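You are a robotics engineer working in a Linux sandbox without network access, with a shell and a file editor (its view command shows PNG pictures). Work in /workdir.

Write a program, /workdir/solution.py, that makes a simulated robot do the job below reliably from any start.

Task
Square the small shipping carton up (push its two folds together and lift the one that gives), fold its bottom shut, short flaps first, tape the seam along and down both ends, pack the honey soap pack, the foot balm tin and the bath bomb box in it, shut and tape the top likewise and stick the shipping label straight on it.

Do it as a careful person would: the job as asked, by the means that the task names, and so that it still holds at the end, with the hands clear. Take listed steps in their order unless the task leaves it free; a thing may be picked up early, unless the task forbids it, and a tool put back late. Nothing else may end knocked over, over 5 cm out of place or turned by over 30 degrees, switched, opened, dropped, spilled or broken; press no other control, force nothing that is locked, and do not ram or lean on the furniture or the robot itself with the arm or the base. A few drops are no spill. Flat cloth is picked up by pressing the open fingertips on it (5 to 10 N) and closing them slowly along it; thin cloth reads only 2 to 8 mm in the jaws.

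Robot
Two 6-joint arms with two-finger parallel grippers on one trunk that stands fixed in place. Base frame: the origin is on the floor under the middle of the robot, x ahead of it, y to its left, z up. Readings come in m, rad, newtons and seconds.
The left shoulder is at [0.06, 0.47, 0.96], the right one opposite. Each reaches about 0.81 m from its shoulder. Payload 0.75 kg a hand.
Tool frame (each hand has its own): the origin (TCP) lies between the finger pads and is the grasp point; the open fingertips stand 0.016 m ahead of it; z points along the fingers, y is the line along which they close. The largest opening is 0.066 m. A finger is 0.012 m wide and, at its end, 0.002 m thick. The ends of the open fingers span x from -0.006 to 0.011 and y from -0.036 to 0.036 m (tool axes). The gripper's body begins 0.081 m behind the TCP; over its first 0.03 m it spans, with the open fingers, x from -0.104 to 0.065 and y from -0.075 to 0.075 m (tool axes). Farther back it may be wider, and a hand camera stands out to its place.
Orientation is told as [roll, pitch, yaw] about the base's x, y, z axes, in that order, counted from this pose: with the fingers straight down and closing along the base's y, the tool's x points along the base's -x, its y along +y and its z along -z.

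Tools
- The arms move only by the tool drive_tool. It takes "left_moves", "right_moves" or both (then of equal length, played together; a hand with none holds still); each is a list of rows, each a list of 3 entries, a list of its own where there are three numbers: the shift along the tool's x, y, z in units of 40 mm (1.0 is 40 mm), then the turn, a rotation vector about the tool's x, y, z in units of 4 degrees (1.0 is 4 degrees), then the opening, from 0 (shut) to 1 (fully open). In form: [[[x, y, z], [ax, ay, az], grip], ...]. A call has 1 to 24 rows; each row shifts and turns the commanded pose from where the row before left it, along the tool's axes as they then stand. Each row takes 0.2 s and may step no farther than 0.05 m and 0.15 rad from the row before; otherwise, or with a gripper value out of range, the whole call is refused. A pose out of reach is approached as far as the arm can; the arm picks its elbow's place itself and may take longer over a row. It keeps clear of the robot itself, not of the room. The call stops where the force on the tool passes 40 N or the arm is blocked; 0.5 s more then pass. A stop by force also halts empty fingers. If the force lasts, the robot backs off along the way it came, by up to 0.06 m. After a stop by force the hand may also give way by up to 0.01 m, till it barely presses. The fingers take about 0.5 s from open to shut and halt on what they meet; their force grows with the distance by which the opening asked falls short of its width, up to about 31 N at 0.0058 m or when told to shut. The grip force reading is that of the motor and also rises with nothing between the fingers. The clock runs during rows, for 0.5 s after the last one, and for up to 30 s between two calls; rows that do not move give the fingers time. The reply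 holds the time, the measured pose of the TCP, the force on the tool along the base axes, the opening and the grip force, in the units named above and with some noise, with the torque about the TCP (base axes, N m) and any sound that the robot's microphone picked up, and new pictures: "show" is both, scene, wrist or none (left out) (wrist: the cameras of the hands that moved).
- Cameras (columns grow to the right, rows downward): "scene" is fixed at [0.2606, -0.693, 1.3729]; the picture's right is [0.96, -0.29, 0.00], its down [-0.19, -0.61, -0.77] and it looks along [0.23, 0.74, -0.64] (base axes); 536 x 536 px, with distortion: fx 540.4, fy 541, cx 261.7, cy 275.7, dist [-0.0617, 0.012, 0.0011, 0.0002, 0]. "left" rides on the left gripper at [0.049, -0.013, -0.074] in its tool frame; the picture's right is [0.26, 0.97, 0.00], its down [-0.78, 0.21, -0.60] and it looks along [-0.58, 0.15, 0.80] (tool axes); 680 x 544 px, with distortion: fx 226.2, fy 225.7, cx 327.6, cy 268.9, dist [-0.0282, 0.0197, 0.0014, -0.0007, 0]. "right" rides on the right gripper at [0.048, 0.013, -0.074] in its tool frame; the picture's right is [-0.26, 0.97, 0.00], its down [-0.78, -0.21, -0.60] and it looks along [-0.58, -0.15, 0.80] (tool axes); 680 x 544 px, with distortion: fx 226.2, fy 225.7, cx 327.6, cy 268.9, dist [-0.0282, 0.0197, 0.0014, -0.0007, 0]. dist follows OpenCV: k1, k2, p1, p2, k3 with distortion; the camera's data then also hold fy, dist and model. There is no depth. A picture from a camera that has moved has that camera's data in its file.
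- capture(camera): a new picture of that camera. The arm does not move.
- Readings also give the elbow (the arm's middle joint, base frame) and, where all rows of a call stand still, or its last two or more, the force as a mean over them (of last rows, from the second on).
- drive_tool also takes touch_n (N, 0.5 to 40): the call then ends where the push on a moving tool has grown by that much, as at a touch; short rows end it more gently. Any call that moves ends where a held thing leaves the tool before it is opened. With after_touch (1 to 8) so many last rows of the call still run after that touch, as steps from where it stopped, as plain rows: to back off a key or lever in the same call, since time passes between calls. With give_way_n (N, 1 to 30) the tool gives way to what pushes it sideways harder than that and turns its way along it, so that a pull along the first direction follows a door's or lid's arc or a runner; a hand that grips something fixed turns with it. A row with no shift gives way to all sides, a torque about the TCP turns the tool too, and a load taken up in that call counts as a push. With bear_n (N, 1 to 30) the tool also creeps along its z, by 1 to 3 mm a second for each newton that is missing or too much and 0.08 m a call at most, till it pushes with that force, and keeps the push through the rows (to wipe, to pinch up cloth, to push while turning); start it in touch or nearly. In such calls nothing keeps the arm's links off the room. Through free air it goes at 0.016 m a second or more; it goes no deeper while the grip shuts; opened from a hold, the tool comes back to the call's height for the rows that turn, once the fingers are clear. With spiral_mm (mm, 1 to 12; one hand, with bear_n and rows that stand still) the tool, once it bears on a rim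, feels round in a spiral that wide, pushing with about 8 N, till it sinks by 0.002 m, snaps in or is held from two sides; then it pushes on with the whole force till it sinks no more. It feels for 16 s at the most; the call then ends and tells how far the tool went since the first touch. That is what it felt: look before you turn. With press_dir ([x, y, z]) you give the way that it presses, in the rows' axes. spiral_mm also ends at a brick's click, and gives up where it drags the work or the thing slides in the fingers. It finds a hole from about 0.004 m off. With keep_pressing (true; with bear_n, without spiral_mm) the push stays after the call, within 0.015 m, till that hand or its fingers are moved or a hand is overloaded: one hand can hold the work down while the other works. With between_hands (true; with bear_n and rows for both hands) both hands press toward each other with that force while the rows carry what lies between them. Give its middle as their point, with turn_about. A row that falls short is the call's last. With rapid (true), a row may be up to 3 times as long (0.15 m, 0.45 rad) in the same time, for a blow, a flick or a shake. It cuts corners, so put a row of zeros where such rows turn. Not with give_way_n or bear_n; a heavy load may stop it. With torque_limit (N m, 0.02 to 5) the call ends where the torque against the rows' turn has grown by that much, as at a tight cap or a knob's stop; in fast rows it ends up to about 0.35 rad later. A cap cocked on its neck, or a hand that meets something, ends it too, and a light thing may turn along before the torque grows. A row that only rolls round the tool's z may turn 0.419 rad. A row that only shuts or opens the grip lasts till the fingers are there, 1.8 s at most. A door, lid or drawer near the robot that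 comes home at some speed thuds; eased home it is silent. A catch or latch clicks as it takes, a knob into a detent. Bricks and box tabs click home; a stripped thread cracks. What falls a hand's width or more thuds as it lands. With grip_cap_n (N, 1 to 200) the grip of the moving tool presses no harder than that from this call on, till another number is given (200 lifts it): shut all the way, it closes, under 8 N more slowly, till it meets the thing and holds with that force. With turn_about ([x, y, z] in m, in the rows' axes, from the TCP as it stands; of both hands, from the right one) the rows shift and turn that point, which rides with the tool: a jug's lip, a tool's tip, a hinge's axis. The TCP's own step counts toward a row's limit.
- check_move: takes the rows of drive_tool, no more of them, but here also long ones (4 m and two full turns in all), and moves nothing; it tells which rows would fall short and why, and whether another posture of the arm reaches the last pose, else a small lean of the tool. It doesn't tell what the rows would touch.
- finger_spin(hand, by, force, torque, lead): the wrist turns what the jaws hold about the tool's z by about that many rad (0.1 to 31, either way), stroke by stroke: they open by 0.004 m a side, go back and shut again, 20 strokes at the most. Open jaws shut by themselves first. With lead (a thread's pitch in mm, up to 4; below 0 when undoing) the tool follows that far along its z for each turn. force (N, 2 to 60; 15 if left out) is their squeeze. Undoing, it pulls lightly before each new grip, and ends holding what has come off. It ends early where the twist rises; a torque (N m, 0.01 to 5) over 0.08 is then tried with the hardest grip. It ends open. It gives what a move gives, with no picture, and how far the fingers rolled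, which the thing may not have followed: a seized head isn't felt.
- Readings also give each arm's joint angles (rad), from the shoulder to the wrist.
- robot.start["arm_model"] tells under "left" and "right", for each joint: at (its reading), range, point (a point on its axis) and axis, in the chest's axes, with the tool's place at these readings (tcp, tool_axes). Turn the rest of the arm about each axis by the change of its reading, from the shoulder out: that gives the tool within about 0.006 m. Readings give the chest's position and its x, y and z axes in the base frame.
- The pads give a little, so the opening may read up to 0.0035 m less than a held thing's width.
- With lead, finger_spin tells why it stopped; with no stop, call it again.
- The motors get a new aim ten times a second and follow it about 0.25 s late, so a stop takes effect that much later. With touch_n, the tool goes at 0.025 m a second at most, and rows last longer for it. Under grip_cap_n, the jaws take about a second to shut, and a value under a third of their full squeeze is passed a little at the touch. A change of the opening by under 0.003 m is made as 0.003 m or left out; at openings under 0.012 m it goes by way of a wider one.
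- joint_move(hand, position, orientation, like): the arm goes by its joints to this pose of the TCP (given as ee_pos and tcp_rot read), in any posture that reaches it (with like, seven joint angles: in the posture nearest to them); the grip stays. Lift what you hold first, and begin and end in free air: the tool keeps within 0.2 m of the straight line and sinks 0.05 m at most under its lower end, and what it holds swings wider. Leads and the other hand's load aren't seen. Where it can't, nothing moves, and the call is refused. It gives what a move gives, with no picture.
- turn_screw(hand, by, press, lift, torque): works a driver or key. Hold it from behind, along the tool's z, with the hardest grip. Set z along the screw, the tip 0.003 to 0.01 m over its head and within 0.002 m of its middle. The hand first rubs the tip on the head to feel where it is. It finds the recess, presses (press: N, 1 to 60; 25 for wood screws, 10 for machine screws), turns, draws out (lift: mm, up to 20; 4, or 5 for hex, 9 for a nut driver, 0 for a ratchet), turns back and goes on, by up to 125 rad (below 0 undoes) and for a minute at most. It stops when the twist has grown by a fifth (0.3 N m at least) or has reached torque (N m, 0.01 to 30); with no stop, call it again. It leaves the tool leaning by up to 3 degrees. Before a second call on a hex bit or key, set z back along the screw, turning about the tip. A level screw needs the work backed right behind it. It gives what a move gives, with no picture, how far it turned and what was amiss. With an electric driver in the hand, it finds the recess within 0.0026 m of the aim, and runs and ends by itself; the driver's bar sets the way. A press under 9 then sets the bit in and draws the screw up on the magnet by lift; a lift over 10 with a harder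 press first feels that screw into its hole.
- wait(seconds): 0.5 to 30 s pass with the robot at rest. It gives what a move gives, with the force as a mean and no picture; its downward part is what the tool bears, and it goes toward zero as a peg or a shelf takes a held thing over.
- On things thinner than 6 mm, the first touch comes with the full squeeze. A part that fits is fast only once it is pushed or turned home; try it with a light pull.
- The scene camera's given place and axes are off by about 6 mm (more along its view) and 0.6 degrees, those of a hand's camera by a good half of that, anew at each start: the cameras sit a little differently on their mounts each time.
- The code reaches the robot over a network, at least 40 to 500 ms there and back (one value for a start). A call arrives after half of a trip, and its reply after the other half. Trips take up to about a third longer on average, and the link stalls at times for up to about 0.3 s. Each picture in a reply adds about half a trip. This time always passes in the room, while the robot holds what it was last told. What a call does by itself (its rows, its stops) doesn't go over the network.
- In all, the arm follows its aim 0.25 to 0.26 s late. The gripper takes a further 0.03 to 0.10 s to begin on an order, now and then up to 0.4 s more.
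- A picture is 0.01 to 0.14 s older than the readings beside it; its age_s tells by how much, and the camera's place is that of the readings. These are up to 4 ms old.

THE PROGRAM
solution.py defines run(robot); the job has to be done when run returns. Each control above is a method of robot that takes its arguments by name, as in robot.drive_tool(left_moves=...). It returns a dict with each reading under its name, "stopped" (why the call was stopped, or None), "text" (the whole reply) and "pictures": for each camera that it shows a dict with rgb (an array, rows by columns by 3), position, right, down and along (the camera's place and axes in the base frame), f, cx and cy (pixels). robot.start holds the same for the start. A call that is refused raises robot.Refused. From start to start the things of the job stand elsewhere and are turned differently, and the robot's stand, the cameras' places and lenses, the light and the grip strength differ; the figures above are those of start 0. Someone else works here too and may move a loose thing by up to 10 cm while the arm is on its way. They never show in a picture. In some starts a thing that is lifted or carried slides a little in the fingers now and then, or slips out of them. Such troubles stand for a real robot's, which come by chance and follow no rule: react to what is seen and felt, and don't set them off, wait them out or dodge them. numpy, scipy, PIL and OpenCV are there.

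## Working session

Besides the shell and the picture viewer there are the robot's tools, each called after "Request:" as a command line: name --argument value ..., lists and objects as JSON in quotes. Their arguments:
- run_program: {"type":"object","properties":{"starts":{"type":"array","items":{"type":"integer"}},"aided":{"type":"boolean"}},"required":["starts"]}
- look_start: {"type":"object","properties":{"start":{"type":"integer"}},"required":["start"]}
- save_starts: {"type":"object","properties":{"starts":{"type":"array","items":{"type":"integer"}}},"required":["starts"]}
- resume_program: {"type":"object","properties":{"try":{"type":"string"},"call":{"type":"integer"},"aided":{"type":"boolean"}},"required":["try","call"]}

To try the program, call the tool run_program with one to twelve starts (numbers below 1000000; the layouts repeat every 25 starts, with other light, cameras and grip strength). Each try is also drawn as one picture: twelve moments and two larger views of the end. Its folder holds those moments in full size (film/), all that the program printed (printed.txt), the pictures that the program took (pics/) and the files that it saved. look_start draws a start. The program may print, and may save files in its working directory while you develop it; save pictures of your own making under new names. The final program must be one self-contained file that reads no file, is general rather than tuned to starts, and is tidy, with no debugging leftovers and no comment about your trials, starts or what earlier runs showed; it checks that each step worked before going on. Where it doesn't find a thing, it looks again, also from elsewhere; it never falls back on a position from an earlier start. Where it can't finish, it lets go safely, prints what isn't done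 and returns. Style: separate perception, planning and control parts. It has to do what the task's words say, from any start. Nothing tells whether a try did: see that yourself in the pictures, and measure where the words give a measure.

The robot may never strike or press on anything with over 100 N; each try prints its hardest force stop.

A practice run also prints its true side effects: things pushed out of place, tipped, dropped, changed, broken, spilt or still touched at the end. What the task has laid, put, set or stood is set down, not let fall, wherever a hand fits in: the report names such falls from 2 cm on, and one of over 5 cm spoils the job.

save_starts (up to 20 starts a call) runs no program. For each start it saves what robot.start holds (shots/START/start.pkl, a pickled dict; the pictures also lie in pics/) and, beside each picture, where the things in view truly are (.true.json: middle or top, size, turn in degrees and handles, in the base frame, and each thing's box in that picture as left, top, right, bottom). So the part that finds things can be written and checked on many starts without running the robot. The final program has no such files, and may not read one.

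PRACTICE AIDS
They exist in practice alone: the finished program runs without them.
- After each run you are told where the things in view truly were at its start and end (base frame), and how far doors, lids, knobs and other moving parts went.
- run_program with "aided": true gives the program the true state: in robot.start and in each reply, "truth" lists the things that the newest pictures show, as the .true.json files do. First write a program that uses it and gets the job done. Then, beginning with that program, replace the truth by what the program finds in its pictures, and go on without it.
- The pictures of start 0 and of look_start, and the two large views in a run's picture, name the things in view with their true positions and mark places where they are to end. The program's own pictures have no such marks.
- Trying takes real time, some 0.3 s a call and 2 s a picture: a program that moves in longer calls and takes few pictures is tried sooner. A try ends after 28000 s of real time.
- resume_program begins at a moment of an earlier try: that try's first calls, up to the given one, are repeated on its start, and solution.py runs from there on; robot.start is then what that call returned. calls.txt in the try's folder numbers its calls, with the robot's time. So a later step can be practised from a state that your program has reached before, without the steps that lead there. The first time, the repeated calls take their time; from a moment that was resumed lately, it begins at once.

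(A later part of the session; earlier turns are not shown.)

```bash
cd /workdir && cat src/d_plan.py
```

```text
from d_ways import *

# ======================================================================
# Planning: postures, ways through free air and choice among ways of working
# ======================================================================

AMPLE = 0.012
ENOUGH = 0.005
LAST_RESORT = 0.001
PARKING_LIFT, PACKING_LIFT = 0.1, 0.185
TILTS = (0, 20, -20, -38, 34, 50)
ASIDE, BETWEEN = np.array([0.5, 0.42]), np.array([0.38, 0.05])
DABS = ((0.03, 0), (0.0, 0), (-0.025, 0), (-0.048, 0), (0.048, 0))
ARRANGEMENTS = list(itertools.product((1, -1), repeat=2))
REST = np.array([5.0, -25.0, 110.0, 0.0, 85.0, -60.0]) * DEG
SURVEY = np.array([[45, 15, 85, 5, 60, 10], [70, -10, 100, -20, 70, 115], [65, 10, 110, -40, 80, -25],
                   [75, -20, 145, 85, -35, 90], [45, 15, 100, 160, -40, -5], [15, 0, 110, -155, -50, -20],
                   [35, 25, 70, -160, -90, 15], [-10, -5, 120, 0, 65, -90]]) * DEG


def leeway(qs):
    """How far a series of postures keeps from joint limits, jumps, a straight wrist and the own forearm, in m."""
    limits = 0.1 * np.minimum(qs - JOINT_MIN, JOINT_MAX - qs).min()
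    smooth = 0.03 * (1.5 - np.abs(np.diff(qs, axis=0)).max(initial=0))
    straight = 0.1 * (np.abs(qs[:, 4]).min() - 0.06)
    cramped = 0.1 * (2.2 - np.abs(qs[:, 4]) - 0.45 * np.maximum(0, np.sign(qs[:, 4]) * -np.cos(qs[:, 5]))).min()
    return min(limits, smooth, straight, cramped)


def sweep(linkage, first, last, width, held):
    """The blocks of an arm, and of what it holds, on the way from one posture to another."""
    found = []
    for q in np.linspace(first, last, 2 + int(np.abs(last - first).max() / (5 * DEG))):
        pose = linkage.forward(q)
        found += [arm_blocks(linkage, q, width), pose.p + held @ pose.R.T]
    return np.concatenate(found)


def halts(linkage, first, last):
    """Postures that cut a swing into pieces over which the hand keeps near a straight line."""
    places = np.array([linkage.forward(q).p for q in np.linspace(first, last, 9)])
    stray = np.linalg.norm(places - np.linspace(places[0], places[-1], 9), axis=1).max()
    if stray < 0.14 and places[:, 2].min() > places[[0, -1], 2].min() - 0.03:
        return [last]
    middle = (first + last) / 2
    return halts(linkage, first, middle) + halts(linkage, middle, last)


def ways_out(linkage, q):
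    """Postures above and behind a posture, by way of which it may be left or reached."""
    pose = linkage.forward(q)
    poses = [pose.but(0.06 * Z), pose.but(0.14 * Z), pose.back(0.06), pose.back(0.06).but(0.1 * Z)]
    found = [other for other in (linkage.nearest(p, q) for p in poses) if other is not None and np.abs(other - q).max() < 1.5]
    return [q] + found + [q - np.array([0, 0.35, 0, 0, 0, 0]), np.concatenate([[q[0] / 2, -0.3, 1.45], q[3:]])]


def route(linkage, start, goal, width, obstacles, held=NOTHING):
    """Postures by which the arm swings clear of the obstacles from one posture to another."""
    outs, ins = ways_out(linkage, start), ways_out(linkage, goal)
    paths = [[start, a, b, goal] for a in outs for b in ins]
    paths += [[start, a, middle, b, goal] for a in outs for b in ins for middle in (outs[-1], ins[-1])]
    paths.sort(key=lambda path: sum(0.3 + np.abs((b - a) * (2, 2, 2, 1, 1, 0.5)).max()
                                    for a, b in zip(path, path[1:]) if a is not b))
    known = {}

    def room(a, b):
        if (id(a), id(b)) not in known:
            known[id(a), id(b)] = clearance(sweep(linkage, a, b, width, held), obstacles)
        return known[id(a), id(b)]

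    tightest = min(room(start, start), room(goal, goal))
    for wanted in (0.025, 0.012, 0.004):
        for path in paths:
            if all(room(a, b) >= min(wanted, room(a, a) - 0.002, room(b, b) - 0.002) and room(b, b) >= min(wanted, tightest)
                   for a, b in zip(path, path[1:])):
                return [q for a, b in zip(path, path[1:]) if a is not b for q in halts(linkage, a, b)]
    raise Failed("no free way for the arm")


def spot_of(carton):
    return np.append(carton.middle[:2], carton.azimuth)


def apart(spot, other):
    return np.linalg.norm((spot - other) * (1, 1, 0.002))


class Stroke:
    """A way that a hand can follow: its postures, the blocks of the arm at each, and the least room it leaves.

    The partner is the other hand's stroke, and the places are those of the thing that is moved.
    """

    def __init__(self, room, hand=None, way=None, postures=None, blocks=None, partner=None, places=()):
        self.room, self.hand, self.way = room, hand, way
        self.postures, self.blocks, self.partner, self.places = postures, blocks, partner, places

    @property
    def hands(self):
        return {self.hand} | (set() if self.partner is None else self.partner.hands)

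    @property
    def swept(self):
        return np.concatenate([self.blocks.reshape(-1, 8, 3), NOTHING if self.partner is None else self.partner.swept]
                              + [place.blocks() for place in self.places])


def best(strokes, wanted=AMPLE):
    """The first stroke with the room that is wanted, or else the one with the most."""
    top = Stroke(-1.0)
    for stroke in strokes:
        top = max(top, stroke, key=lambda one: one.room)
        if top.room >= wanted:
            break
    return top


class Planner:
    """Chooses among ways, and chooses where the carton is to stand for them."""

    def __init__(self, world):
        self.world = world
        self.linkage = {hand: world.rig.linkage(hand) for hand in HANDS}
        self.fixed = np.concatenate([TRUNK, world.leaflet.blocks()])
        self.gun = gun_in_hand()
        self.floor, self.wariness, self.shunned = -1.0, 0.0, []

    def obstacles(self, moved):
        """The fixed things, and the loose ones but for the carton and those that are named as moved."""
        return np.concatenate([self.fixed] + [thing.bulk() for name, thing in self.world.things.items()
                                              if name not in ("carton", LABEL.name, *moved)])

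    def granted(self, hand, postures):
        """The room to the trunk as the robot reckons it from its uncorrected readings; it refuses to go where there is none."""
        return clearance(np.concatenate([body_blocks(Linkage(hand), q) for q in postures]), TRUNK) - self.wariness

    def strokes(self, hand, ways, near=NOTHING, partner=None, together=False, held=NOTHING, others=NOTHING, places=(), moved=()):
        """Strokes along the ways. The fingers may touch what is near; the partner moves along or has ended its way."""
        linkage, near, around = self.linkage[hand], np.concatenate([near, TABLE_TOP]), self.obstacles(moved)
        others = np.concatenate([around, others])
        for way in ways:
            slack = min([AMPLE if partner is None else partner.room] + [linkage.slack(pose) for pose in way])
            if slack <= max(self.floor, 0.0):
                yield Stroke(slack - AMPLE)
                continue
            for qs in np.unwrap([linkage.postures(pose) for pose in way], axis=0).swapaxes(0, 1):
                room = min([slack, leeway(qs)] + [LAST_RESORT for q in self.shunned if np.abs(qs[0] - q).max() < 0.1])
                if room <= max(self.floor, 0.0):
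                    yield Stroke(room - AMPLE)
                    continue
                bodies = np.array([body_blocks(linkage, q) for q in qs])
                blocks = np.concatenate([bodies, [np.concatenate([finger_blocks(p), p.p + held @ p.R.T]) for p in way]], 1)
                room = min(room, clearance(blocks.reshape(-1, 8, 3), others, AMPLE),
                           clearance(bodies.reshape(-1, 8, 3), near, AMPLE) + 0.008)
                if room > self.floor and clearance(bodies.reshape(-1, 8, 3), TRUNK) < 0.04:
                    room = min(room, self.granted(hand, qs))
                if places and room > self.floor:
                    allowance = max(0.002, 0.008 - clearance(places[0].blocks(), around, AMPLE))
                    room = min(room, clearance(np.concatenate([place.blocks() for place in places]), around, AMPLE) + allowance)
                if partner is not None and room > self.floor:
                    pairs = zip(blocks, partner.blocks) if together else [(blocks.reshape(-1, 8, 3), partner.blocks[-1])]
                    room = min([room] + [clearance(a, b, 0.025) - 0.005 for a, b in pairs])
                yield Stroke(room, hand, way, qs, blocks, partner, places)

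    def pair(self, first, second):
        """The best stroke of those that second gives for each of the first strokes as its partner."""
        return best(stroke for one in first
                    for stroke in (second(one) if one.room > max(self.floor, 0.0) else [one]))

    def both(self, left_ways, right_ways, places):
        """The right hand's stroke, with the left hand's as its partner that moves along."""
        right_ways = list(right_ways)
        return self.pair(self.strokes("left", left_ways, places=places),
                         lambda left: self.strokes("right", right_ways, NOTHING, left, True, places=places))

    def watch(self, hand, point, obstacles):
        return best(self.strokes(hand, watch_ways(hand, point), others=obstacles + 0.03 * Z))

    def putting(self, hand, grip, lift, obstacles=NOTHING, moved=GOODS_NAMES):
        return best(self.strokes(hand, [[grip.but(lift * Z), grip]], others=obstacles, moved=moved))

    def transfer(self, good, goals, lift, obstacles, moved):
        """The stroke that takes one of the goods to the first goal, given with its grip, that a hand can bring it to."""
        picks = {}

        def strokes():
            for (goal, grip), hand in ((pair, hand) for pair in itertools.islice(goals, 700) for hand in HANDS):
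                if self.putting(hand, grip, lift, obstacles, moved).room <= 0:
                    continue
                for k, twin in sorted(enumerate(twins(good)), key=lambda one: -one[1].R[:, 0] @ goal.R[:, 0]):
                    pick = grip.carried(goal, twin)
                    key = hand, k, round(pick.R[2, 0], 2)
                    if key not in picks:
                        picks[key] = self.putting(hand, pick.but(width=OPEN), lift, obstacles, moved).room
                    if picks[key] > 0:
                        places = carry(twin, goal, lift)
                        yield from self.strokes(hand, [transfer_way(pick, places)], others=obstacles, places=places, moved=moved)

        return best(strokes(), ENOUGH)

    def arranging(self, carton, arrangement):
        """The room that the left hand has to bring the goods into the carton in an arrangement."""
        return min(max(self.putting("left", grip, PACKING_LIFT).room for _, grip in slots(carton, good, arrangement))
                   for good in GOODS)

    def arrangement(self, carton):
        return max(ARRANGEMENTS, key=lambda one: self.arranging(carton, one))

    def packing(self, carton):
        yield Stroke(self.arranging(carton, self.arrangement(carton)))

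    def packing_in(self, good, carton, arrangement, moved=()):
        return self.transfer(good, slots(carton, good, arrangement), PACKING_LIFT, carton.blocks(), [good.name, *moved])

    def free_places(self, good, near):
        """Places for one of the goods on the free table, the nearest to a point first."""
        spots = map(np.array, itertools.product(np.arange(0.22, 0.63, 0.025), np.arange(-0.15, 0.55, 0.025)))
        taken = np.concatenate([self.obstacles([good.name]), self.world.carton.blocks()])
        for spot, yaw in itertools.product(sorted(spots, key=lambda one: np.linalg.norm(one - near)), (0, 45, 90, 135)):
            if yaw < max(good.symmetry, 1):
                goal = good.centred(spot, about_z((azimuth_of(SHOULDER["left"][:2] - spot) + yaw) * DEG)).resting(TABLE + 0.002)
                if self.world.margin(goal.blocks()) > 0.02 and clearance(goal.blocks(), taken) > 0.03:
                    yield goal

    def putting_down(self, good, goals):
        grips = ((twin, grip_on(twin, tilt)) for goal in goals for tilt in TILTS for twin in twins(goal))
        return self.transfer(good, grips, PARKING_LIFT, self.world.carton.blocks(), [good.name])

    def parking(self, good, carton, moved):
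        """The stroke that takes one of the goods to where it is out of the way and can be packed from later.

        If no hand reaches both places, the stroke takes it to where the left hand can go on with it.
        """
        arrangement = self.arrangement(carton)
        aside = (goal for goal in self.free_places(good, ASIDE) if self.packing_in(goal, carton, arrangement, moved).room > ENOUGH)
        between = (goal for goal in self.free_places(good, BETWEEN) if np.linalg.norm(goal.p - good.p) > 0.05
                   and self.putting("left", grip_on(goal, 20).but(width=OPEN), PARKING_LIFT, moved=[good.name]).room > ENOUGH)
        return best((self.putting_down(good, goals) for goals in (itertools.islice(aside, 12), between)), 0.8 * ENOUGH)

    def drag(self, carton, goal):
        """The stroke that turns the flat carton toward a goal by one of its corners, or else shifts it there."""
        yaw = np.clip(goal.azimuth - carton.azimuth, -30, 30)
        corners = [np.array([x, 0, z]) for x in (0.165, -0.165) for z in (0.105, -0.105, 0.0)] if abs(yaw) > 2.5 else []
        turns = sorted(((trailing_places(carton, pin, share * yaw), pin) for pin in corners for share in (1, 0.5)),
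                       key=lambda one: apart(spot_of(one[0][-1]) * (1, 1, 3), spot_of(goal) * (1, 1, 3)))
        shifts = [(carry(carton, carton.centred(carton.middle + share * (goal.middle - carton.middle)), 0.0), along * X)
                  for share in (1, 0.5) for along in (0.0, 0.05, -0.05)]
        return best((stroke for places, pin in turns + shifts for hand in HANDS[::-1]
                     if min(self.world.margin(np.array([place.middle + place.R @ pin, place.middle])) for place in places) > 0.015
                     for stroke in self.strokes(hand, drag_ways(places, pin), places=places)), ENOUGH)

    def opening(self, carton):
        """The right hand's stroke that first opens the flat carton, with the left hand's stop as its partner."""
        return self.pair(self.strokes("left", [stop_way(carton)]),
                         lambda stop: self.strokes("right", [opening_way(carton)], partner=stop))

    def bending(self, carton):
        """The right hand's stroke that opens the carton wide, with the left hand's stop as its partner."""
        stop = best(self.strokes("left", [stop_way(carton) + stop_leaving_way(carton)]))
        stroke = best(self.strokes("right", [sum(bending_ways(carton), [])]))
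        stroke.partner, stroke.room = stop, min(stroke.room, stop.room)
        return stroke

    def lugging(self, carton, *goals, lift=0.0, flip=np.zeros(3)):
        """The stroke of a hand that takes the carton by a flap to the first of the goals that it can."""
        blocks, pinches = carton.blocks(), []
        for hand, side in (("left", NEAR), ("right", FAR), ("left", LEFT), ("right", RIGHT)):
            for way in pinch_ways(carton, side, (0.0, 0.025, -0.025), (0, 20, -20, 35, -35, 48, -48)):
                if (carton.flap(side) < 20 and best(self.strokes(hand, [way])).room > max(self.floor, 0.0)
                        and clearance(way[1].p + HAND_BODY @ way[1].R.T, blocks, 0.01) > 0.003):
                    pinches.append((hand, way))
        return best((stroke for goal in goals if pinches for places in [carry(carton, goal, lift, flip)] for hand, way in pinches
                     for stroke in self.strokes(hand, [lugging_way(way, places)], places=places)), 0.008)

    def caging(self, carton, goal):
        """Both hands slide the shut carton to a goal."""
        places = carry(carton, goal, 0.0)
        return self.both(*(corner_ways(places, hand, (45, 30, 60), 0.005, 7) for hand in HANDS), places)

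    def moving(self, carton, goal):
        """The stroke that brings the carton to a goal, or else the first of two that do."""
        mover = self.drag if carton.flat else self.caging if carton.shut else self.lugging
        direct = mover(carton, goal)
        if direct.room > ENOUGH / 2:
            return direct
        ends = spot_of(carton), spot_of(goal)
        shifts = itertools.product(np.arange(-0.12, 0.07, 0.03), np.arange(-0.12, 0.13, 0.04), range(-60, 61, 20))
        vias = (carton.placed(spot, spot[2]) for spot in sorted((np.mean(ends, 0) + shift for shift in shifts),
                                                                key=lambda one: sum(apart(one, end) ** 2 for end in ends)))
        for via in itertools.islice((via for via in vias if self.footing(via) > 0), 60):
            first = mover(carton, via)
            if first.room > ENOUGH / 2 and mover(via, goal).room > ENOUGH / 2:
                return first
        return direct

    def shaping(self, shapes, left, right):
        """Both hands pinch opposite flaps and take the carton through these shapes."""
        return self.both(shaping_ways(shapes, left), shaping_ways(shapes, right), shapes)

    def truing(self, carton):
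        return self.shaping([carton, carton.bent(0, 90 + 2 * np.sign(90 - carton.fold)).centred(carton.middle)], NEAR, FAR)

    def splaying(self, carton):
        start = carton.flap([LEFT, RIGHT])
        return self.shaping([carton.folded([LEFT, RIGHT], start + f * (-75 - start)) for f in steps(0, 1, 0.2)], LEFT, RIGHT)

    def turning(self, carton):
        """Both hands squeeze the carton and turn it over."""
        return best(self.both(*(corner_ways(places, hand, (20,), TURNING_AXIS, 12) for hand in HANDS), places)
                    for places in (turning_places(carton, sense) for sense in (1, -1)))

    def standing_up(self, carton, station):
        """The stroke that stands the lying carton up, at its station or near it. As it may sag in the pinch,
        places come first to which it gets well clear of the feeder."""
        nearby = (station.placed(carton.middle + (x, y, 0), carton.azimuth + yaw)
                  for yaw, x, y in itertools.product((30, 60, 0, -30), (0, -0.05), (0.05, 0, -0.05)))
        flip, feeder = -np.pi / 2 * X, self.world.things[FEEDER.name].blocks()
        goals = sorted((goal for goal in (station, *nearby) if self.footing(goal) > 0),
                       key=lambda goal: -min(clearance(place.blocks(), feeder) for place in carry(carton, goal, 0.025, flip)[2:]))
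        return self.lugging(carton, *goals, lift=0.025, flip=flip)

    def squaring(self, carton, station):
        yield self.opening(carton)
        yield self.bending(carton.bent(0, 20))
        slid = carton.at(carton.p - 0.03 * carton.R[:, 0])
        shapes = [place.bent(0, fold).blocks() for place in (carton, slid) for fold in (20, 60, 100, 135)]
        yield Stroke(clearance(np.concatenate(shapes), self.obstacles(())) - 0.004)
        yield self.standing_up(slid.bent(0, 90), station)
        yield self.standing_up(carton.bent(0, 90), station)

    def short_flap(self, carton, side):
        """One hand pinches another flap, then the other hand hooks the short flap."""
        hand, brace = HANDS if side == NEAR else HANDS[::-1]
        hook = best(self.strokes(hand, [hook_way(carton, side)]))
        if hook.room <= max(self.floor, 0.0):
            return hook
        pinches = pinch_ways(carton, FAR, (0.04, 0.025)) if side == NEAR else pinch_ways(carton, LEFT, (0.06, 0.03, 0.0))
        return self.pair(self.strokes(brace, pinches, carton.blocks()),
                         lambda pinch: self.strokes(hand, [hook.way], partner=pinch))

    def long_flaps(self, carton):
        """One hand folds its flap and stays on it while the other folds its own. A pinch braces a first flap that is fresh."""
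        near = carton.folded([RIGHT, LEFT], 90).blocks()
        first, second = sorted((("right", RIGHT), ("left", LEFT)), key=lambda one: carton.flap(one[1]) < BENT)

        def at(place):
            def forks(hand, side, partner=None):
                return self.strokes(hand, fork_ways(carton, side, place), near, partner)

            pinches = self.strokes("left", pinch_ways(carton, LEFT, (-place,)), near)
            leading = best(forks(*first)) if carton.flap(first[1]) > BENT else self.pair(pinches, lambda one: forks(*first, one))
            return self.pair([leading], lambda one: forks(*second, one))

        return best(map(at, (0.0, -0.03)))

    def hold(self, carton):
        return best(self.strokes("left", hold_ways(carton), carton.folded(range(4), 90).blocks()))

    def taping(self, carton):
        """The gun's stroke from the far to the near end, as the gun was last seen to hang."""
        way = [pose for coming, rolling in tape_ways(carton, self.gun) for pose in coming + rolling]
        return best(self.strokes("right", [way], carton.blocks(), held=self.gun.bulk(), moved=[GUN.name]))

    def steady(self, carton, taping):
        """The left hand's stroke that holds the carton while the gun goes over its second half."""
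        return best(self.strokes("left", steady_ways(carton), carton.blocks(), others=taping.blocks[10:].reshape(-1, 8, 3)))

    def fetching(self, gun):
        return best(self.strokes("right", gun_ways(gun), others=self.world.carton.blocks(), moved=[GUN.name]))

    def salvaging(self, gun, facing):
        return best(self.strokes("right", salvaging_ways(gun, facing), others=self.world.carton.blocks(), moved=[GUN.name]))

    def laying_down(self, home, facing):
        places = (home.at(home.p - nearer * home.R[:, 0], about_z(yaw * DEG) @ home.R)
                  for yaw, nearer in itertools.product((0, 15, -15), (0.0, 0.025, 0.05)))
        return best(self.strokes("right", (laying_down_way(place, facing) for place in places), moved=[GUN.name]), ENOUGH)

    def peeling(self, label, carton):
        """The left hand's stroke that takes the label off the feeder, in a grip with which it can be laid, too."""
        def with_laying(stroke):
            if stroke.room > max(self.floor, 0.0):
                laying = self.laying(carton, label_in_hand(label, stroke.way[2]))
                stroke.room = min(stroke.room, laying.room, self.dabbing(carton, DABS[:1], laying).room if laying.way else 0.0)
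            return stroke

        feeder = self.world.things[FEEDER.name].blocks()
        return best(map(with_laying, self.strokes("left", peeling_ways(label), feeder, others=carton.blocks(), moved=[FEEDER.name])), 0.008)

    def laying(self, carton, label):
        return best(self.strokes("left", [laying_way(carton, label)], carton.blocks()))

    def dabbing(self, carton, places, laying=None):
        """The right hand's stroke that presses the label on; the left hand may still hold it."""
        holder = NOTHING if laying is None else laying.blocks[-4:].reshape(-1, 8, 3)
        return best(self.strokes("right", dabbing_ways(carton, places), carton.blocks(), others=holder))

    def labelling(self, carton):
        yield self.dabbing(carton, DABS)
        yield self.peeling(self.world.things[LABEL.name], carton)

    def short_flaps(self, carton):
        square = carton.bent(0, 90).centred(carton.middle)
        if carton.flap(FAR) < LEVEL:
            yield self.short_flap(square.folded(NEAR, 90), FAR)
        if carton.flap(NEAR) < LEVEL:
            yield self.short_flap(square, NEAR)
            yield self.truing(carton)

    def sealing(self, carton):
        shut = carton.folded(range(4), 90)
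        taping = self.taping(shut)
        yield taping
        yield self.hold(shut)
        yield self.steady(shut, taping) if taping.way else taping
        if min(carton.flap([RIGHT, LEFT])) < BENT:
            yield self.long_flaps(carton.folded([FAR, NEAR], 90))

    def footing(self, carton):
        """The room that a standing carton has to the table's edges and to the fixed things."""
        blocks, overhang = carton.blocks(), 0.045 if carton.shut or carton.angles[5] > BENT else 0.02
        return min((self.world.margin(blocks[:4]) + overhang) / 2, clearance(blocks, self.obstacles(()), AMPLE))

    def room_for(self, carton, work, floor=-1.0):
        """The least room in a piece of work; the count stops as soon as it is down to the floor."""
        self.floor, room = floor, self.footing(carton)
        strokes = work(carton)
        while room > floor and (stroke := next(strokes, None)):
            room = min(room, stroke.room)
        self.floor = -1.0
        return room

    def station(self, carton, work, azimuths):
        """The carton turned and shifted to a place nearby where the work has room, and that room."""
        def room_at(spot, floor):
            return self.room_for(carton.placed(spot, spot[2]), work, floor)

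        top = here = spot_of(carton)
        room = self.room_for(carton, work)
        spots = list(map(np.array, itertools.product(np.arange(0.28, 0.58, 0.03), np.arange(-0.32, 0.2, 0.03), azimuths)))
        for size in (None, 0.015, 0.015, 0.008, 0.008):
            if size:
                spots = [top + np.array(step) * (size, size, 400 * size) for step in itertools.product((-1, 0, 1), repeat=3)]
            for spot in sorted(spots, key=lambda one: apart(one, here)):
                if room < 0.008 and (found := room_at(spot, floor := max(room, -0.03) + 0.0005)) > floor:
                    top, room = spot, found
        floor = min(room, 0.008) - 0.002
        for step in np.diag([0.01, 0.01, 3.0]):
            up, down = (len(list(itertools.takewhile(lambda k: room_at(top + k * way, floor) > floor, (1, 2, 3))))
                        for way in (step, -step))
            top = top + step * (up - down) / 2
        return carton.placed(top, top[2]), room
```

```bash
cd /workdir && cat src/e_ctl.py
```

```text
from d_plan import *

# ======================================================================
# Control: soft arms with friction, driven by compensated joint aims
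# ======================================================================

STIFFNESS = np.array([80.0, 240.0, 250.0, 72.0, 180.0, 31.0])
FRICTION = np.array([0.22, 0.15, 0.3, 0.15, 0.1, 0.3]) * DEG
FRICTION_PER_LOAD = np.array([0.0, 0.075, 0.03, 0.0, 0.0, 0.0]) * DEG
SAG_PER_LOAD = np.array([0.0, 0.14, 0.16, 0.0, 0.0, 0.0]) * DEG
LINK_WEIGHTS = (9.8, 9.0, 4.9)
SETTLED = np.array([0.15, 0.15, 0.25, 0.4, 0.4, 0.6]) * DEG
GIVE = 0.002
ROWS_PER_CALL = 24
SLIPPED = "the held thing left"

# What a hand bears: the weight (N), and where it acts in tool axes.
GUN_HALF_LIFTED = 2.0, np.array([0.05, 0.0, 0.0])
GUN_LIFTED = 4.5, np.array([0.065, 0.0, 0.05])
GUN_DANGLING = 4.5, np.array([0.0, 0.0, 0.13])
GOODS_WEIGHT = 0.8


def joint_torques(points, lines, force, at):
    return (lines * np.cross(at - points, force)).sum(1)


class Arm:
    """One arm: where it is meant to be, and the command that keeps it there."""

    def __init__(self, hand, reading):
        self.hand = hand
        self.linkage = self.drawing = Linkage(hand)
        self.load = None
        self.read(reading)
        self.rest_here(OPEN)

    def read(self, reading):
        self.q = np.delete(reading[self.hand + "_joint angles"], 2)
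        self.width = reading[self.hand + "_grip_width"]
        self.force = np.array(reading[self.hand + "_ft_force"])

    def rest_here(self, width):
        self.aim, self.pose = self.q.copy(), self.now.but(width=width)
        self.sense, self.trim = np.zeros(6), np.zeros(6)
        self.sent, self.known = self.drawing.forward(self.q), False

    def calibrate(self, linkage):
        self.linkage = linkage
        self.pose = linkage.forward(self.aim).but(width=self.pose.width)

    @property
    def now(self):
        return self.linkage.forward(self.q).but(width=self.width)

    @property
    def lag(self):
        return self.pose.p - self.now.p

    def blocks(self):
        return arm_blocks(self.linkage, self.q, self.width)

    def give(self, way):
        """How far the hand yields along a direction to each newton."""
        points, lines, p, _ = self.linkage.chain(self.aim)
        return (joint_torques(points, lines, way, p) ** 2 / STIFFNESS).sum()

    def command(self):
        """The pose to command so that the arm comes to rest at its aim and pushes as asked, and its joint angles."""
        points, lines, p, R = self.linkage.chain(self.aim)
        masses = (points[2], points[3], p - 0.11 * R[:, 2])
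        own = sum(joint_torques(points, lines, -w * Z, at) * (np.arange(6) < n)
                  for w, at, n in zip(LINK_WEIGHTS, masses, (2, 3, 6)))
        outer = joint_torques(points, lines, -self.pose.push, p)
        if self.load is not None:
            outer += joint_torques(points, lines, -self.load[0] * Z, p + R @ self.load[1])
        friction = FRICTION + FRICTION_PER_LOAD * np.abs(own + outer)
        q = self.aim - SAG_PER_LOAD * own - outer / STIFFNESS + self.sense * friction + self.trim
        return self.drawing.forward(q), q

    def advance(self, pose, q):
        step = q - self.aim
        self.sense = np.clip(self.sense + step / (0.15 * DEG), -1, 1)
        self.trim = self.trim * np.exp(-np.abs(step[:3]).sum() / 0.5)
        self.aim, self.pose = q, pose

    def row(self, pose):
        """Advance the aim to a nearby pose; the drive_tool row that does so."""
        q = self.linkage.nearest(pose, self.aim)
        if q is None or np.abs(q - self.aim).max() > 1.2:
            raise Failed(f"the {self.hand} hand cannot reach {pose.p.round(3)}")
        self.advance(pose, q)
        wanted, sent = self.command()[0], self.sent
        shift, twist = (wanted.p - sent.p) @ sent.R, turn_vector(sent.R.T @ wanted.R)
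        f = min(1.0, 0.049 / (np.linalg.norm(shift) + 1e-9), 0.148 / (np.linalg.norm(twist) + 1e-9))
        self.sent = Pose(sent.p + sent.R @ shift * f, sent.R @ turn(twist * f))
        return [(shift * f / 0.04).tolist(), (twist * f / DEG / 4).tolist(), float(np.clip(pose.width / OPEN, 0, 1))]

    def correct(self):
        """Shift the command by what the joints lack; whether any did."""
        lack = self.aim - self.q
        off = np.abs(lack) > SETTLED
        self.trim = self.trim + lack * off * np.where(lack * self.sense < 0, 0.6, 1.0)
        self.sense = np.where(off, np.sign(lack), self.sense)
        return off.any()


class Control:
    """Moves the two hands through poses."""

    def __init__(self, robot):
        self.robot = robot
        self.arm = {hand: Arm(hand, robot.start) for hand in HANDS}
        self.rips = 0

    def take(self, reading, hands):
        for arm in self.arm.values():
            arm.read(reading)
        self.rips += str(reading.get("heard")).count("rip")
        trouble = reading["stopped"] or "".join(re.findall(".*out of reach.*", reading["text"]))
        if trouble:
            for hand in hands:
                self.arm[hand].rest_here(self.arm[hand].pose.width)
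            raise Failed("a move was stopped: " + trouble)

    def follow(self, step=0.02, angle=0.1, hold=0, **ways):
        """Take the hands through equally many poses in straight pieces, and stay for so many rows."""
        paths = {hand: [self.arm[hand].pose] for hand in ways}
        for poses in zip(*(way if isinstance(way, list) else [way] for way in ways.values())):
            pieces = [(path, path[-1], pose) for path, pose in zip(paths.values(), poses)]
            count = max(1, *(int(np.ceil(size - 1e-6)) for _, a, b in pieces for size in (
                (np.linalg.norm(b.p - a.p) + GIVE * np.linalg.norm(b.push - a.push)) / step,
                np.linalg.norm(turn_vector(a.R.T @ b.R)) / angle)))
            for path, a, b in pieces:
                path += [a.toward(b, (i + 1) / count) for i in range(count)]
        self.drive({hand: path[1:] + hold * path[-1:] for hand, path in paths.items()})

    def drive(self, paths):
        """Send a row for each pose. Where a call ends because card has passed from between open fingers, go on."""
        before = {hand: copy.copy(self.arm[hand]) for hand in paths}
        try:
            rows = {hand: [self.arm[hand].row(pose) for pose in path] for hand, path in paths.items()}
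        except Failed:
            for hand, arm in before.items():
                vars(self.arm[hand]).update(vars(arm))
            raise
        for first in range(0, max(map(len, rows.values())), ROWS_PER_CALL):
            reading = self.robot.drive_tool(**{hand + "_moves": moves[first:first + ROWS_PER_CALL] for hand, moves in rows.items()})
            try:
                self.take(reading, paths)
            except Failed as failure:
                left = re.search(r"row (\d+) \((left|right) hand\): " + SLIPPED, str(failure))
                if not left or left[2] not in paths or paths[left[2]][first + int(left[1]) - 1].width == 0:
                    raise
                return self.drive({hand: path[first + int(left[1]):] or path[-1:] for hand, path in paths.items()})

    def steer(self, way, **ways):
        """Follow poses against a resistance along a direction, and push more or less so that the hands keep to them."""
        before = np.array([self.arm[hand].lag @ way for hand in ways])
        extra = np.zeros(len(ways))
        for poses in zip(*ways.values()):
            for _ in range(2):
                self.follow(step=0.008, hold=1, **{hand: pose.but(push=pose.push + more * way)
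                                                   for hand, pose, more in zip(ways, poses, extra)})
                late = [self.arm[hand].lag @ way for hand in ways] - before
                extra = np.clip(extra + 0.8 * late / [self.arm[hand].give(way) for hand in ways], -5, 5)
                if np.abs(late).max() < 0.004:
                    break
            if any(abs(self.arm[hand].lag[2]) > 0.018 for hand in ways):
                raise Failed("a hand has met something on its way")

    def grip(self, **widths):
        self.follow(hold=3, **{hand: self.arm[hand].pose.but(width=width) for hand, width in widths.items()})

    def settle(self, *hands):
        """In free air, work off what sag and friction have left."""
        for _ in range(2):
            late = {hand: self.arm[hand].pose for hand in hands if self.arm[hand].correct()}
            if late:
                self.follow(hold=1, **late)

    def press(self, way_on=0.015, **pushes):
        """Go on along each added push until the hand bears on something with it, by way_on at most; how far each went."""
        starts = {hand: self.arm[hand].pose for hand in pushes}
        gone = dict.fromkeys(pushes, 0.0)
        for _ in range(5):
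            self.follow(step=0.008, hold=1, **{hand: starts[hand].but(gone[hand] * unit(push), push=starts[hand].push + push)
                                               for hand, push in pushes.items()})
            wanted = {hand: min(gone[hand] - self.arm[hand].lag @ unit(push), way_on) for hand, push in pushes.items()}
            if all(abs(wanted[hand] - gone[hand]) < 0.001 for hand in pushes):
                break
            gone = wanted
        return {hand: self.arm[hand].pose.p - starts[hand].p for hand in pushes}

    def wait(self, seconds):
        self.take(self.robot.wait(seconds=seconds), ())

    def swing(self, hand, q):
        """Go by the joints, through free air; this also tells the robot's command afresh. If it refuses, go by rows."""
        arm = self.arm[hand]
        before = copy.copy(arm)
        arm.trim = np.zeros(6)
        arm.advance(arm.linkage.forward(q).but(width=arm.pose.width), q)
        arm.sent, command = arm.command()
        try:
            reading = self.robot.joint_move(
                hand=hand, position=arm.sent.p.tolist(), like=np.insert(command, 2, 0.0).tolist(),
                orientation=Rotation.from_matrix(arm.sent.R @ FINGERS_DOWN).as_euler("xyz").tolist())
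        except self.robot.Refused:
            vars(arm).update(vars(before))
            self.glide(hand, q)
        else:
            arm.known = True
            self.take(reading, [hand])

    def glide(self, hand, q):
        arm = self.arm[hand]
        postures = np.linspace(arm.aim, q, 2 + int(np.abs(q - arm.aim).max() / 0.07))[1:]
        self.follow(step=0.03, hold=2, **{hand: [arm.linkage.forward(one).but(width=arm.pose.width) for one in postures]})
        if np.abs(arm.q - q).max() > 0.3:
            arm.rest_here(arm.pose.width)
            raise Failed(f"the {hand} arm has taken another posture than planned")

    def picture(self, camera):
        """A new picture, and the joint readings of the arm that carries its camera."""
        picture = self.robot.capture(camera=camera)["pictures"][camera]
        return picture, self.arm[camera].q.copy() if camera in HANDS else None
```

```bash
cd /workdir && cat src/f_work.py
```

```text
from e_ctl import *

# ======================================================================
# Seeing, planning and moving together: the means that all steps share
# ======================================================================

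UNSEEN = np.array([box((172, 1000), (-1000, 1000), (700, 850)), box((600, 1000), (-800, 300), (700, 1020))])
CAMERAS = ("scene",) + HANDS
FOLDING_AZIMUTHS = (-25, -35, -45, -55, -65, -75, -85)
PACKING_AZIMUTHS = (-15, -30, -45, -60, -75, -90)


class Worker:
    """Keeps track of the things, of what the hands hold (in tool axes) and of which hands must not be moved."""

    def __init__(self, robot):
        self.control, self.world, self.plan = Control(robot), World(), None
        self.arm = self.control.arm
        self.held, self.way_back, self.busy, self.unparked = {}, {}, set(), set(GOODS_NAMES)
        self.folding_station = self.packing_station = self.views = None
        self.outcomes = ()

    @property
    def carton(self):
        return self.world.carton

    def note(self, thing):
        self.world.things[thing.name] = thing
        return thing

    def arm_space(self, hand):
        """The blocks of an arm and of what it holds."""
        load = self.held[hand].carried(ORIGIN, self.arm[hand].now).bulk() if hand in self.held else NOTHING
        return np.concatenate([self.arm[hand].blocks(), load])

    def on_table(self):
        away = {LABEL.name} | {thing.name for thing in self.held.values()}
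        return np.concatenate([thing.bulk() for name, thing in self.world.things.items() if name not in away])

    def travel(self, hand, q):
        """Swing an arm through free air to a posture; the other arm gives way if it is idle."""
        arm, other = self.arm[hand], OTHER[hand]
        held = self.held[hand].bulk() if hand in self.held else NOTHING
        if other not in self.busy and clearance(sweep(arm.linkage, q, q, OPEN, held), self.arm_space(other)) < 0.015:
            self.rest(other)
        room = [UNSEEN, TRUNK[:1]] if self.plan is None else [TABLE_TOP, self.plan.fixed, self.on_table()]
        for posture in route(arm.linkage, arm.aim, q, arm.pose.width, np.concatenate(room + [self.arm_space(other)]), held):
            self.control.swing(hand, posture)

    def rest(self, *hands):
        for hand in hands:
            if np.abs(self.arm[hand].aim - REST).max() > 0.01:
                self.travel(hand, REST)

    def look(self, *cameras):
        self.control.wait(0.5)
        arms = np.concatenate([arm.blocks() for arm in self.arm.values()])
        return [self.world.view(arms, camera, *self.control.picture(camera)) for camera in cameras]

    def looks_around(self, hands):
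        """Views from one survey posture after another."""
        for q in SURVEY:
            for hand in hands:
                self.travel(hand, q)
                yield from self.look(hand)
                self.rest(hand) if self.plan else None

    def survey(self):
        """Look at the table from many sides, to correct the arms and cameras and to find everything."""
        self.rest(*HANDS)
        views = self.look(*CAMERAS)
        for hand in HANDS:
            views += self.looks_around([hand])
            self.rest(hand)
        missing = self.world.survey(views)
        if missing:
            raise Failed("not found: " + ", ".join(missing))
        self.plan = Planner(self.world)
        for hand in HANDS:
            self.arm[hand].calibrate(self.plan.linkage[hand])
        self.choose_stations()

    def choose_stations(self):
        """Where the carton is to stand for its short flaps and for packing, once the goods are out of the way."""
        cleared = copy.copy(self.world)
        cleared.things = {name: thing for name, thing in self.world.things.items() if name not in GOODS_NAMES}
        plan, tube = Planner(cleared), Carton().bent(0, 90).standing(np.array([0.39, -0.02]), -50)
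        self.folding_station = plan.station(tube, plan.short_flaps, FOLDING_AZIMUTHS)[0]
        open_box = self.folding_station.folded(range(4), 90).upended().folded([RIGHT, LEFT], SPLAYED)
        self.packing_station = plan.station(open_box.placed(self.folding_station.middle, -50), plan.packing, PACKING_AZIMUTHS)[0]

    def watch(self, point):
        """Views of a point from the scene camera and from both hands, the idle ones brought up to it."""
        for hand in HANDS:
            if hand not in self.busy and hand not in self.held:
                stroke = self.plan.watch(hand, point, np.concatenate([self.on_table(), self.arm_space(OTHER[hand])]))
                if stroke.room > 0:
                    self.begin(stroke, settle=False)
        return self.look(*CAMERAS)

    def find(self, *guesses):
        """A thing that is expected in one of these states, looked for from more and more places."""
        views = self.watch(self.note(guesses[0]).middle)
        more = self.looks_around([hand for hand in HANDS if hand not in self.busy and hand not in self.held])
        while (found := locate(guesses, views)) is None:
            added = list(itertools.islice(more, 2))
            if not added:
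                raise Failed(f"the {guesses[0].name} is not to be found")
            views += added
        self.views = views
        return self.note(found)

    def find_carton(self):
        self.find(*self.outcomes, self.carton)
        self.outcomes = ()

    @contextlib.contextmanager
    def changing(self, *outcomes):
        """Work that should leave the carton in one of these states, the likeliest first; a look tells in which."""
        self.outcomes = outcomes
        yield
        self.find_carton()

    @contextlib.contextmanager
    def trying(self, stroke):
        """If this fails, other than by a slip, then the next plan prefers another stroke."""
        try:
            yield
        except Failed as failure:
            if SLIPPED not in str(failure):
                self.plan.shunned.append(stroke.postures[0])
            raise

    def begin(self, stroke, settle=True):
        """Bring the hands to where a stroke and its partner begin."""
        if stroke.way is None:
            raise Failed("the work is out of reach")
        if stroke.partner is not None and stroke.partner.hand not in self.busy:
            self.begin(stroke.partner)
            if stroke.partner.partner is not None:
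                return
        hand, arm, start = stroke.hand, self.arm[stroke.hand], stroke.way[0]
        if np.abs(arm.aim - stroke.postures[0]).max() > 0.15 or not arm.known:
            with self.trying(stroke):
                self.travel(hand, stroke.postures[0])
        self.control.follow(**{hand: start.but(width=arm.pose.width if hand in self.held else None)})
        if settle:
            self.control.settle(hand)

    def make_way(self, stroke):
        """Get an idle arm out of the space that a stroke needs."""
        if stroke.room <= 0:
            raise Failed("the work is out of reach")
        self.rest(*(hand for hand in HANDS if hand not in stroke.hands | self.busy
                    and clearance(self.arm_space(hand), stroke.swept) < 0.025))

    def ready(self, name, planning):
        """Bring the hands to the start of a stroke on a thing, and correct the stroke by a look from there."""
        vouched = None
        for _ in range(4):
            thing = self.world.things[name]
            stroke = planning(thing)
            self.make_way(stroke)
            self.begin(stroke)
            seen = confirm(thing, self.look(*CAMERAS)) or vouched
            if seen is None:
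                found = self.find(*thing.lies())
                vouched = found if np.linalg.norm(found.middle - thing.middle) < 0.008 else None
            elif (stroke := planning(self.note(seen))).room > 0:
                self.begin(stroke)
                return stroke
        raise Failed(f"the {name} does not stay in reach")

    def follow(self, stroke, part, **options):
        """Take a hand along a part of its stroke, and its partner along the same part."""
        self.control.follow(**{one.hand: one.way[part] for one in (stroke, stroke.partner) if one}, **options)

    def grasp(self, stroke, width):
        """Go down onto a thing of this width, and shut the jaws on it."""
        with self.trying(stroke):
            self.control.follow(step=0.01, **{stroke.hand: stroke.way[1]})
            if np.linalg.norm(self.arm[stroke.hand].lag) > 0.012:
                raise Failed("a hand has met something on its way")
        self.control.grip(**{stroke.hand: 0.0})
        self.check_grip(stroke.hand, width)

    def take(self, name, planning):
        """Grip one of the goods; the stroke that goes on from there."""
        stroke = self.ready(name, planning)
        hand, (_, grip, lifted) = stroke.hand, stroke.way[:3]
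        self.grasp(stroke, lifted.width - 0.004)
        self.held[hand], self.way_back[hand] = stroke.places[0].carried(grip, ORIGIN), stroke
        self.arm[hand].load = GOODS_WEIGHT, np.zeros(3)
        return stroke

    def check_grip(self, hand, width):
        if abs(self.arm[hand].width - width) > 0.007:
            raise Failed(f"the {hand} hand does not hold what it should")

    def let_go(self, hand, width):
        self.control.grip(**{hand: width})
        self.held.pop(hand, None)
        self.arm[hand].load = None

    def put_back(self, hand):
        """Lower what a hand holds onto the place that it was taken from."""
        arm, stroke = self.arm[hand], self.way_back[hand]
        above, grip, high = stroke.way[:3]
        self.travel(hand, stroke.postures[2])
        self.control.settle(hand)
        self.control.follow(**{hand: grip.toward(high, 0.5).but(width=0.0)})
        arm.load = min(arm.load, GUN_HALF_LIFTED, key=lambda load: load[0])
        self.control.follow(step=0.008, **{hand: grip.but(0.004 * Z, 0.0)})
        arm.load = None
        self.let_go(hand, grip.width)
        self.control.follow(**{hand: above.but(0.04 * Z)})

    def move_good(self, name, planning):
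        stroke = self.take(name, planning)
        hand, way = stroke.hand, stroke.way
        self.control.follow(**{hand: [pose.but(width=0.0) for pose in way[2:-2]]})
        self.check_grip(hand, way[-1].width - 0.004)
        self.control.settle(hand)
        self.control.follow(step=0.01, **{hand: way[-2].but(width=0.0)})
        self.let_go(hand, way[-1].width + 0.003)
        self.control.follow(**{hand: way[-1].but(width=way[-1].width + 0.003)})
        return self.note(stroke.places[-1])

    def parking(self, good):
        return self.plan.parking(good, self.packing_station, self.unparked)

    def parked(self, good):
        """Whether one of the goods lies beside the carton's stations, where it can be packed from."""
        station = self.packing_station
        return (good.p[1] > station.middle[1] + 0.18
                and self.plan.packing_in(good, station, self.plan.arrangement(station), self.unparked).room > ENOUGH / 2)

    def park(self, name):
        """Put one of the goods aside on the table."""
        for _ in range(3):
            if self.parked(self.find(*self.move_good(name, self.parking).resting().lies())):
                return

    def clear_table(self):
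        """Put the goods aside, the leftmost first, unless they lie as well where they are."""
        for good in sorted((thing for name, thing in self.world.things.items() if name in GOODS_NAMES), key=lambda one: -one.p[1]):
            stroke = self.parking(good)
            if stroke.room > 0 and not (self.parked(good) and np.linalg.norm(good.p[:2] - ASIDE) <
                                        np.linalg.norm(stroke.places[-1].p[:2] - ASIDE) + 0.04):
                self.park(good.name)
            self.unparked.discard(good.name)

    def pinch(self, *strokes):
        """Close the hands on the flaps that they stand over."""
        self.control.follow(step=0.01, **{stroke.hand: stroke.way[1] for stroke in strokes})
        self.control.grip(**{stroke.hand: 0.0 for stroke in strokes})

    def lug(self, stroke):
        """Move the carton, or its flaps, by one pinch or by two."""
        strokes = [one for one in (stroke, stroke.partner) if one]
        self.pinch(*strokes)
        self.control.follow(step=0.012, angle=0.06, hold=2,
                            **{one.hand: [pose.but(width=0.0) for pose in one.way[2:-1]] for one in strokes})
        self.control.grip(**{one.hand: PINCH_OPENING for one in strokes})
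        self.follow(stroke, -1)

    def drag(self, stroke):
        hand, way = stroke.hand, stroke.way
        self.control.follow(step=0.01, **{hand: way[1]})
        found = self.control.press(**{hand: -7 * Z})[hand]
        pull = 3 * (way[-2].p - way[1].p) / max(0.02, np.linalg.norm(way[-2].p - way[1].p))
        self.control.follow(step=0.01, **{hand: [pose.but(found, push=pull - 7 * Z) for pose in way[2:-1]]})
        self.control.follow(**{hand: self.arm[hand].now.but(0.05 * Z, 0.0)})

    def clamp(self, stroke):
        """Move the shut carton between the two hands."""
        self.follow(stroke, slice(1, 3), step=0.008, hold=2)
        self.follow(stroke, slice(3, -2), step=0.012, angle=0.07, hold=1)
        self.follow(stroke, slice(-2, None), step=0.01)

    def bring(self, work, azimuths, goal=None):
        """Move the carton until a piece of work can be done where it is, by way of a goal if one is given."""
        for attempt in range(9):
            room = self.plan.room_for(self.carton, work)
            arrived = goal is not None and apart(spot_of(self.carton), spot_of(goal)) < 0.012
            if room > (0.0 if arrived or attempt > 4 else ENOUGH):
                return
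            if goal is None or arrived:
                goal, most = self.plan.station(self.carton, work, azimuths)
                if most <= max(room + 0.002, 0.0):
                    break
            stroke = self.ready("carton", lambda carton: self.plan.moving(carton, carton.placed(goal.middle, goal.azimuth)))
            with self.changing(stroke.places[-1]):
                (self.drag if self.carton.flat else self.clamp if self.carton.shut else self.lug)(stroke)
        if self.plan.room_for(self.carton, work) <= 0:
            raise Failed("the carton cannot be brought into reach")
```

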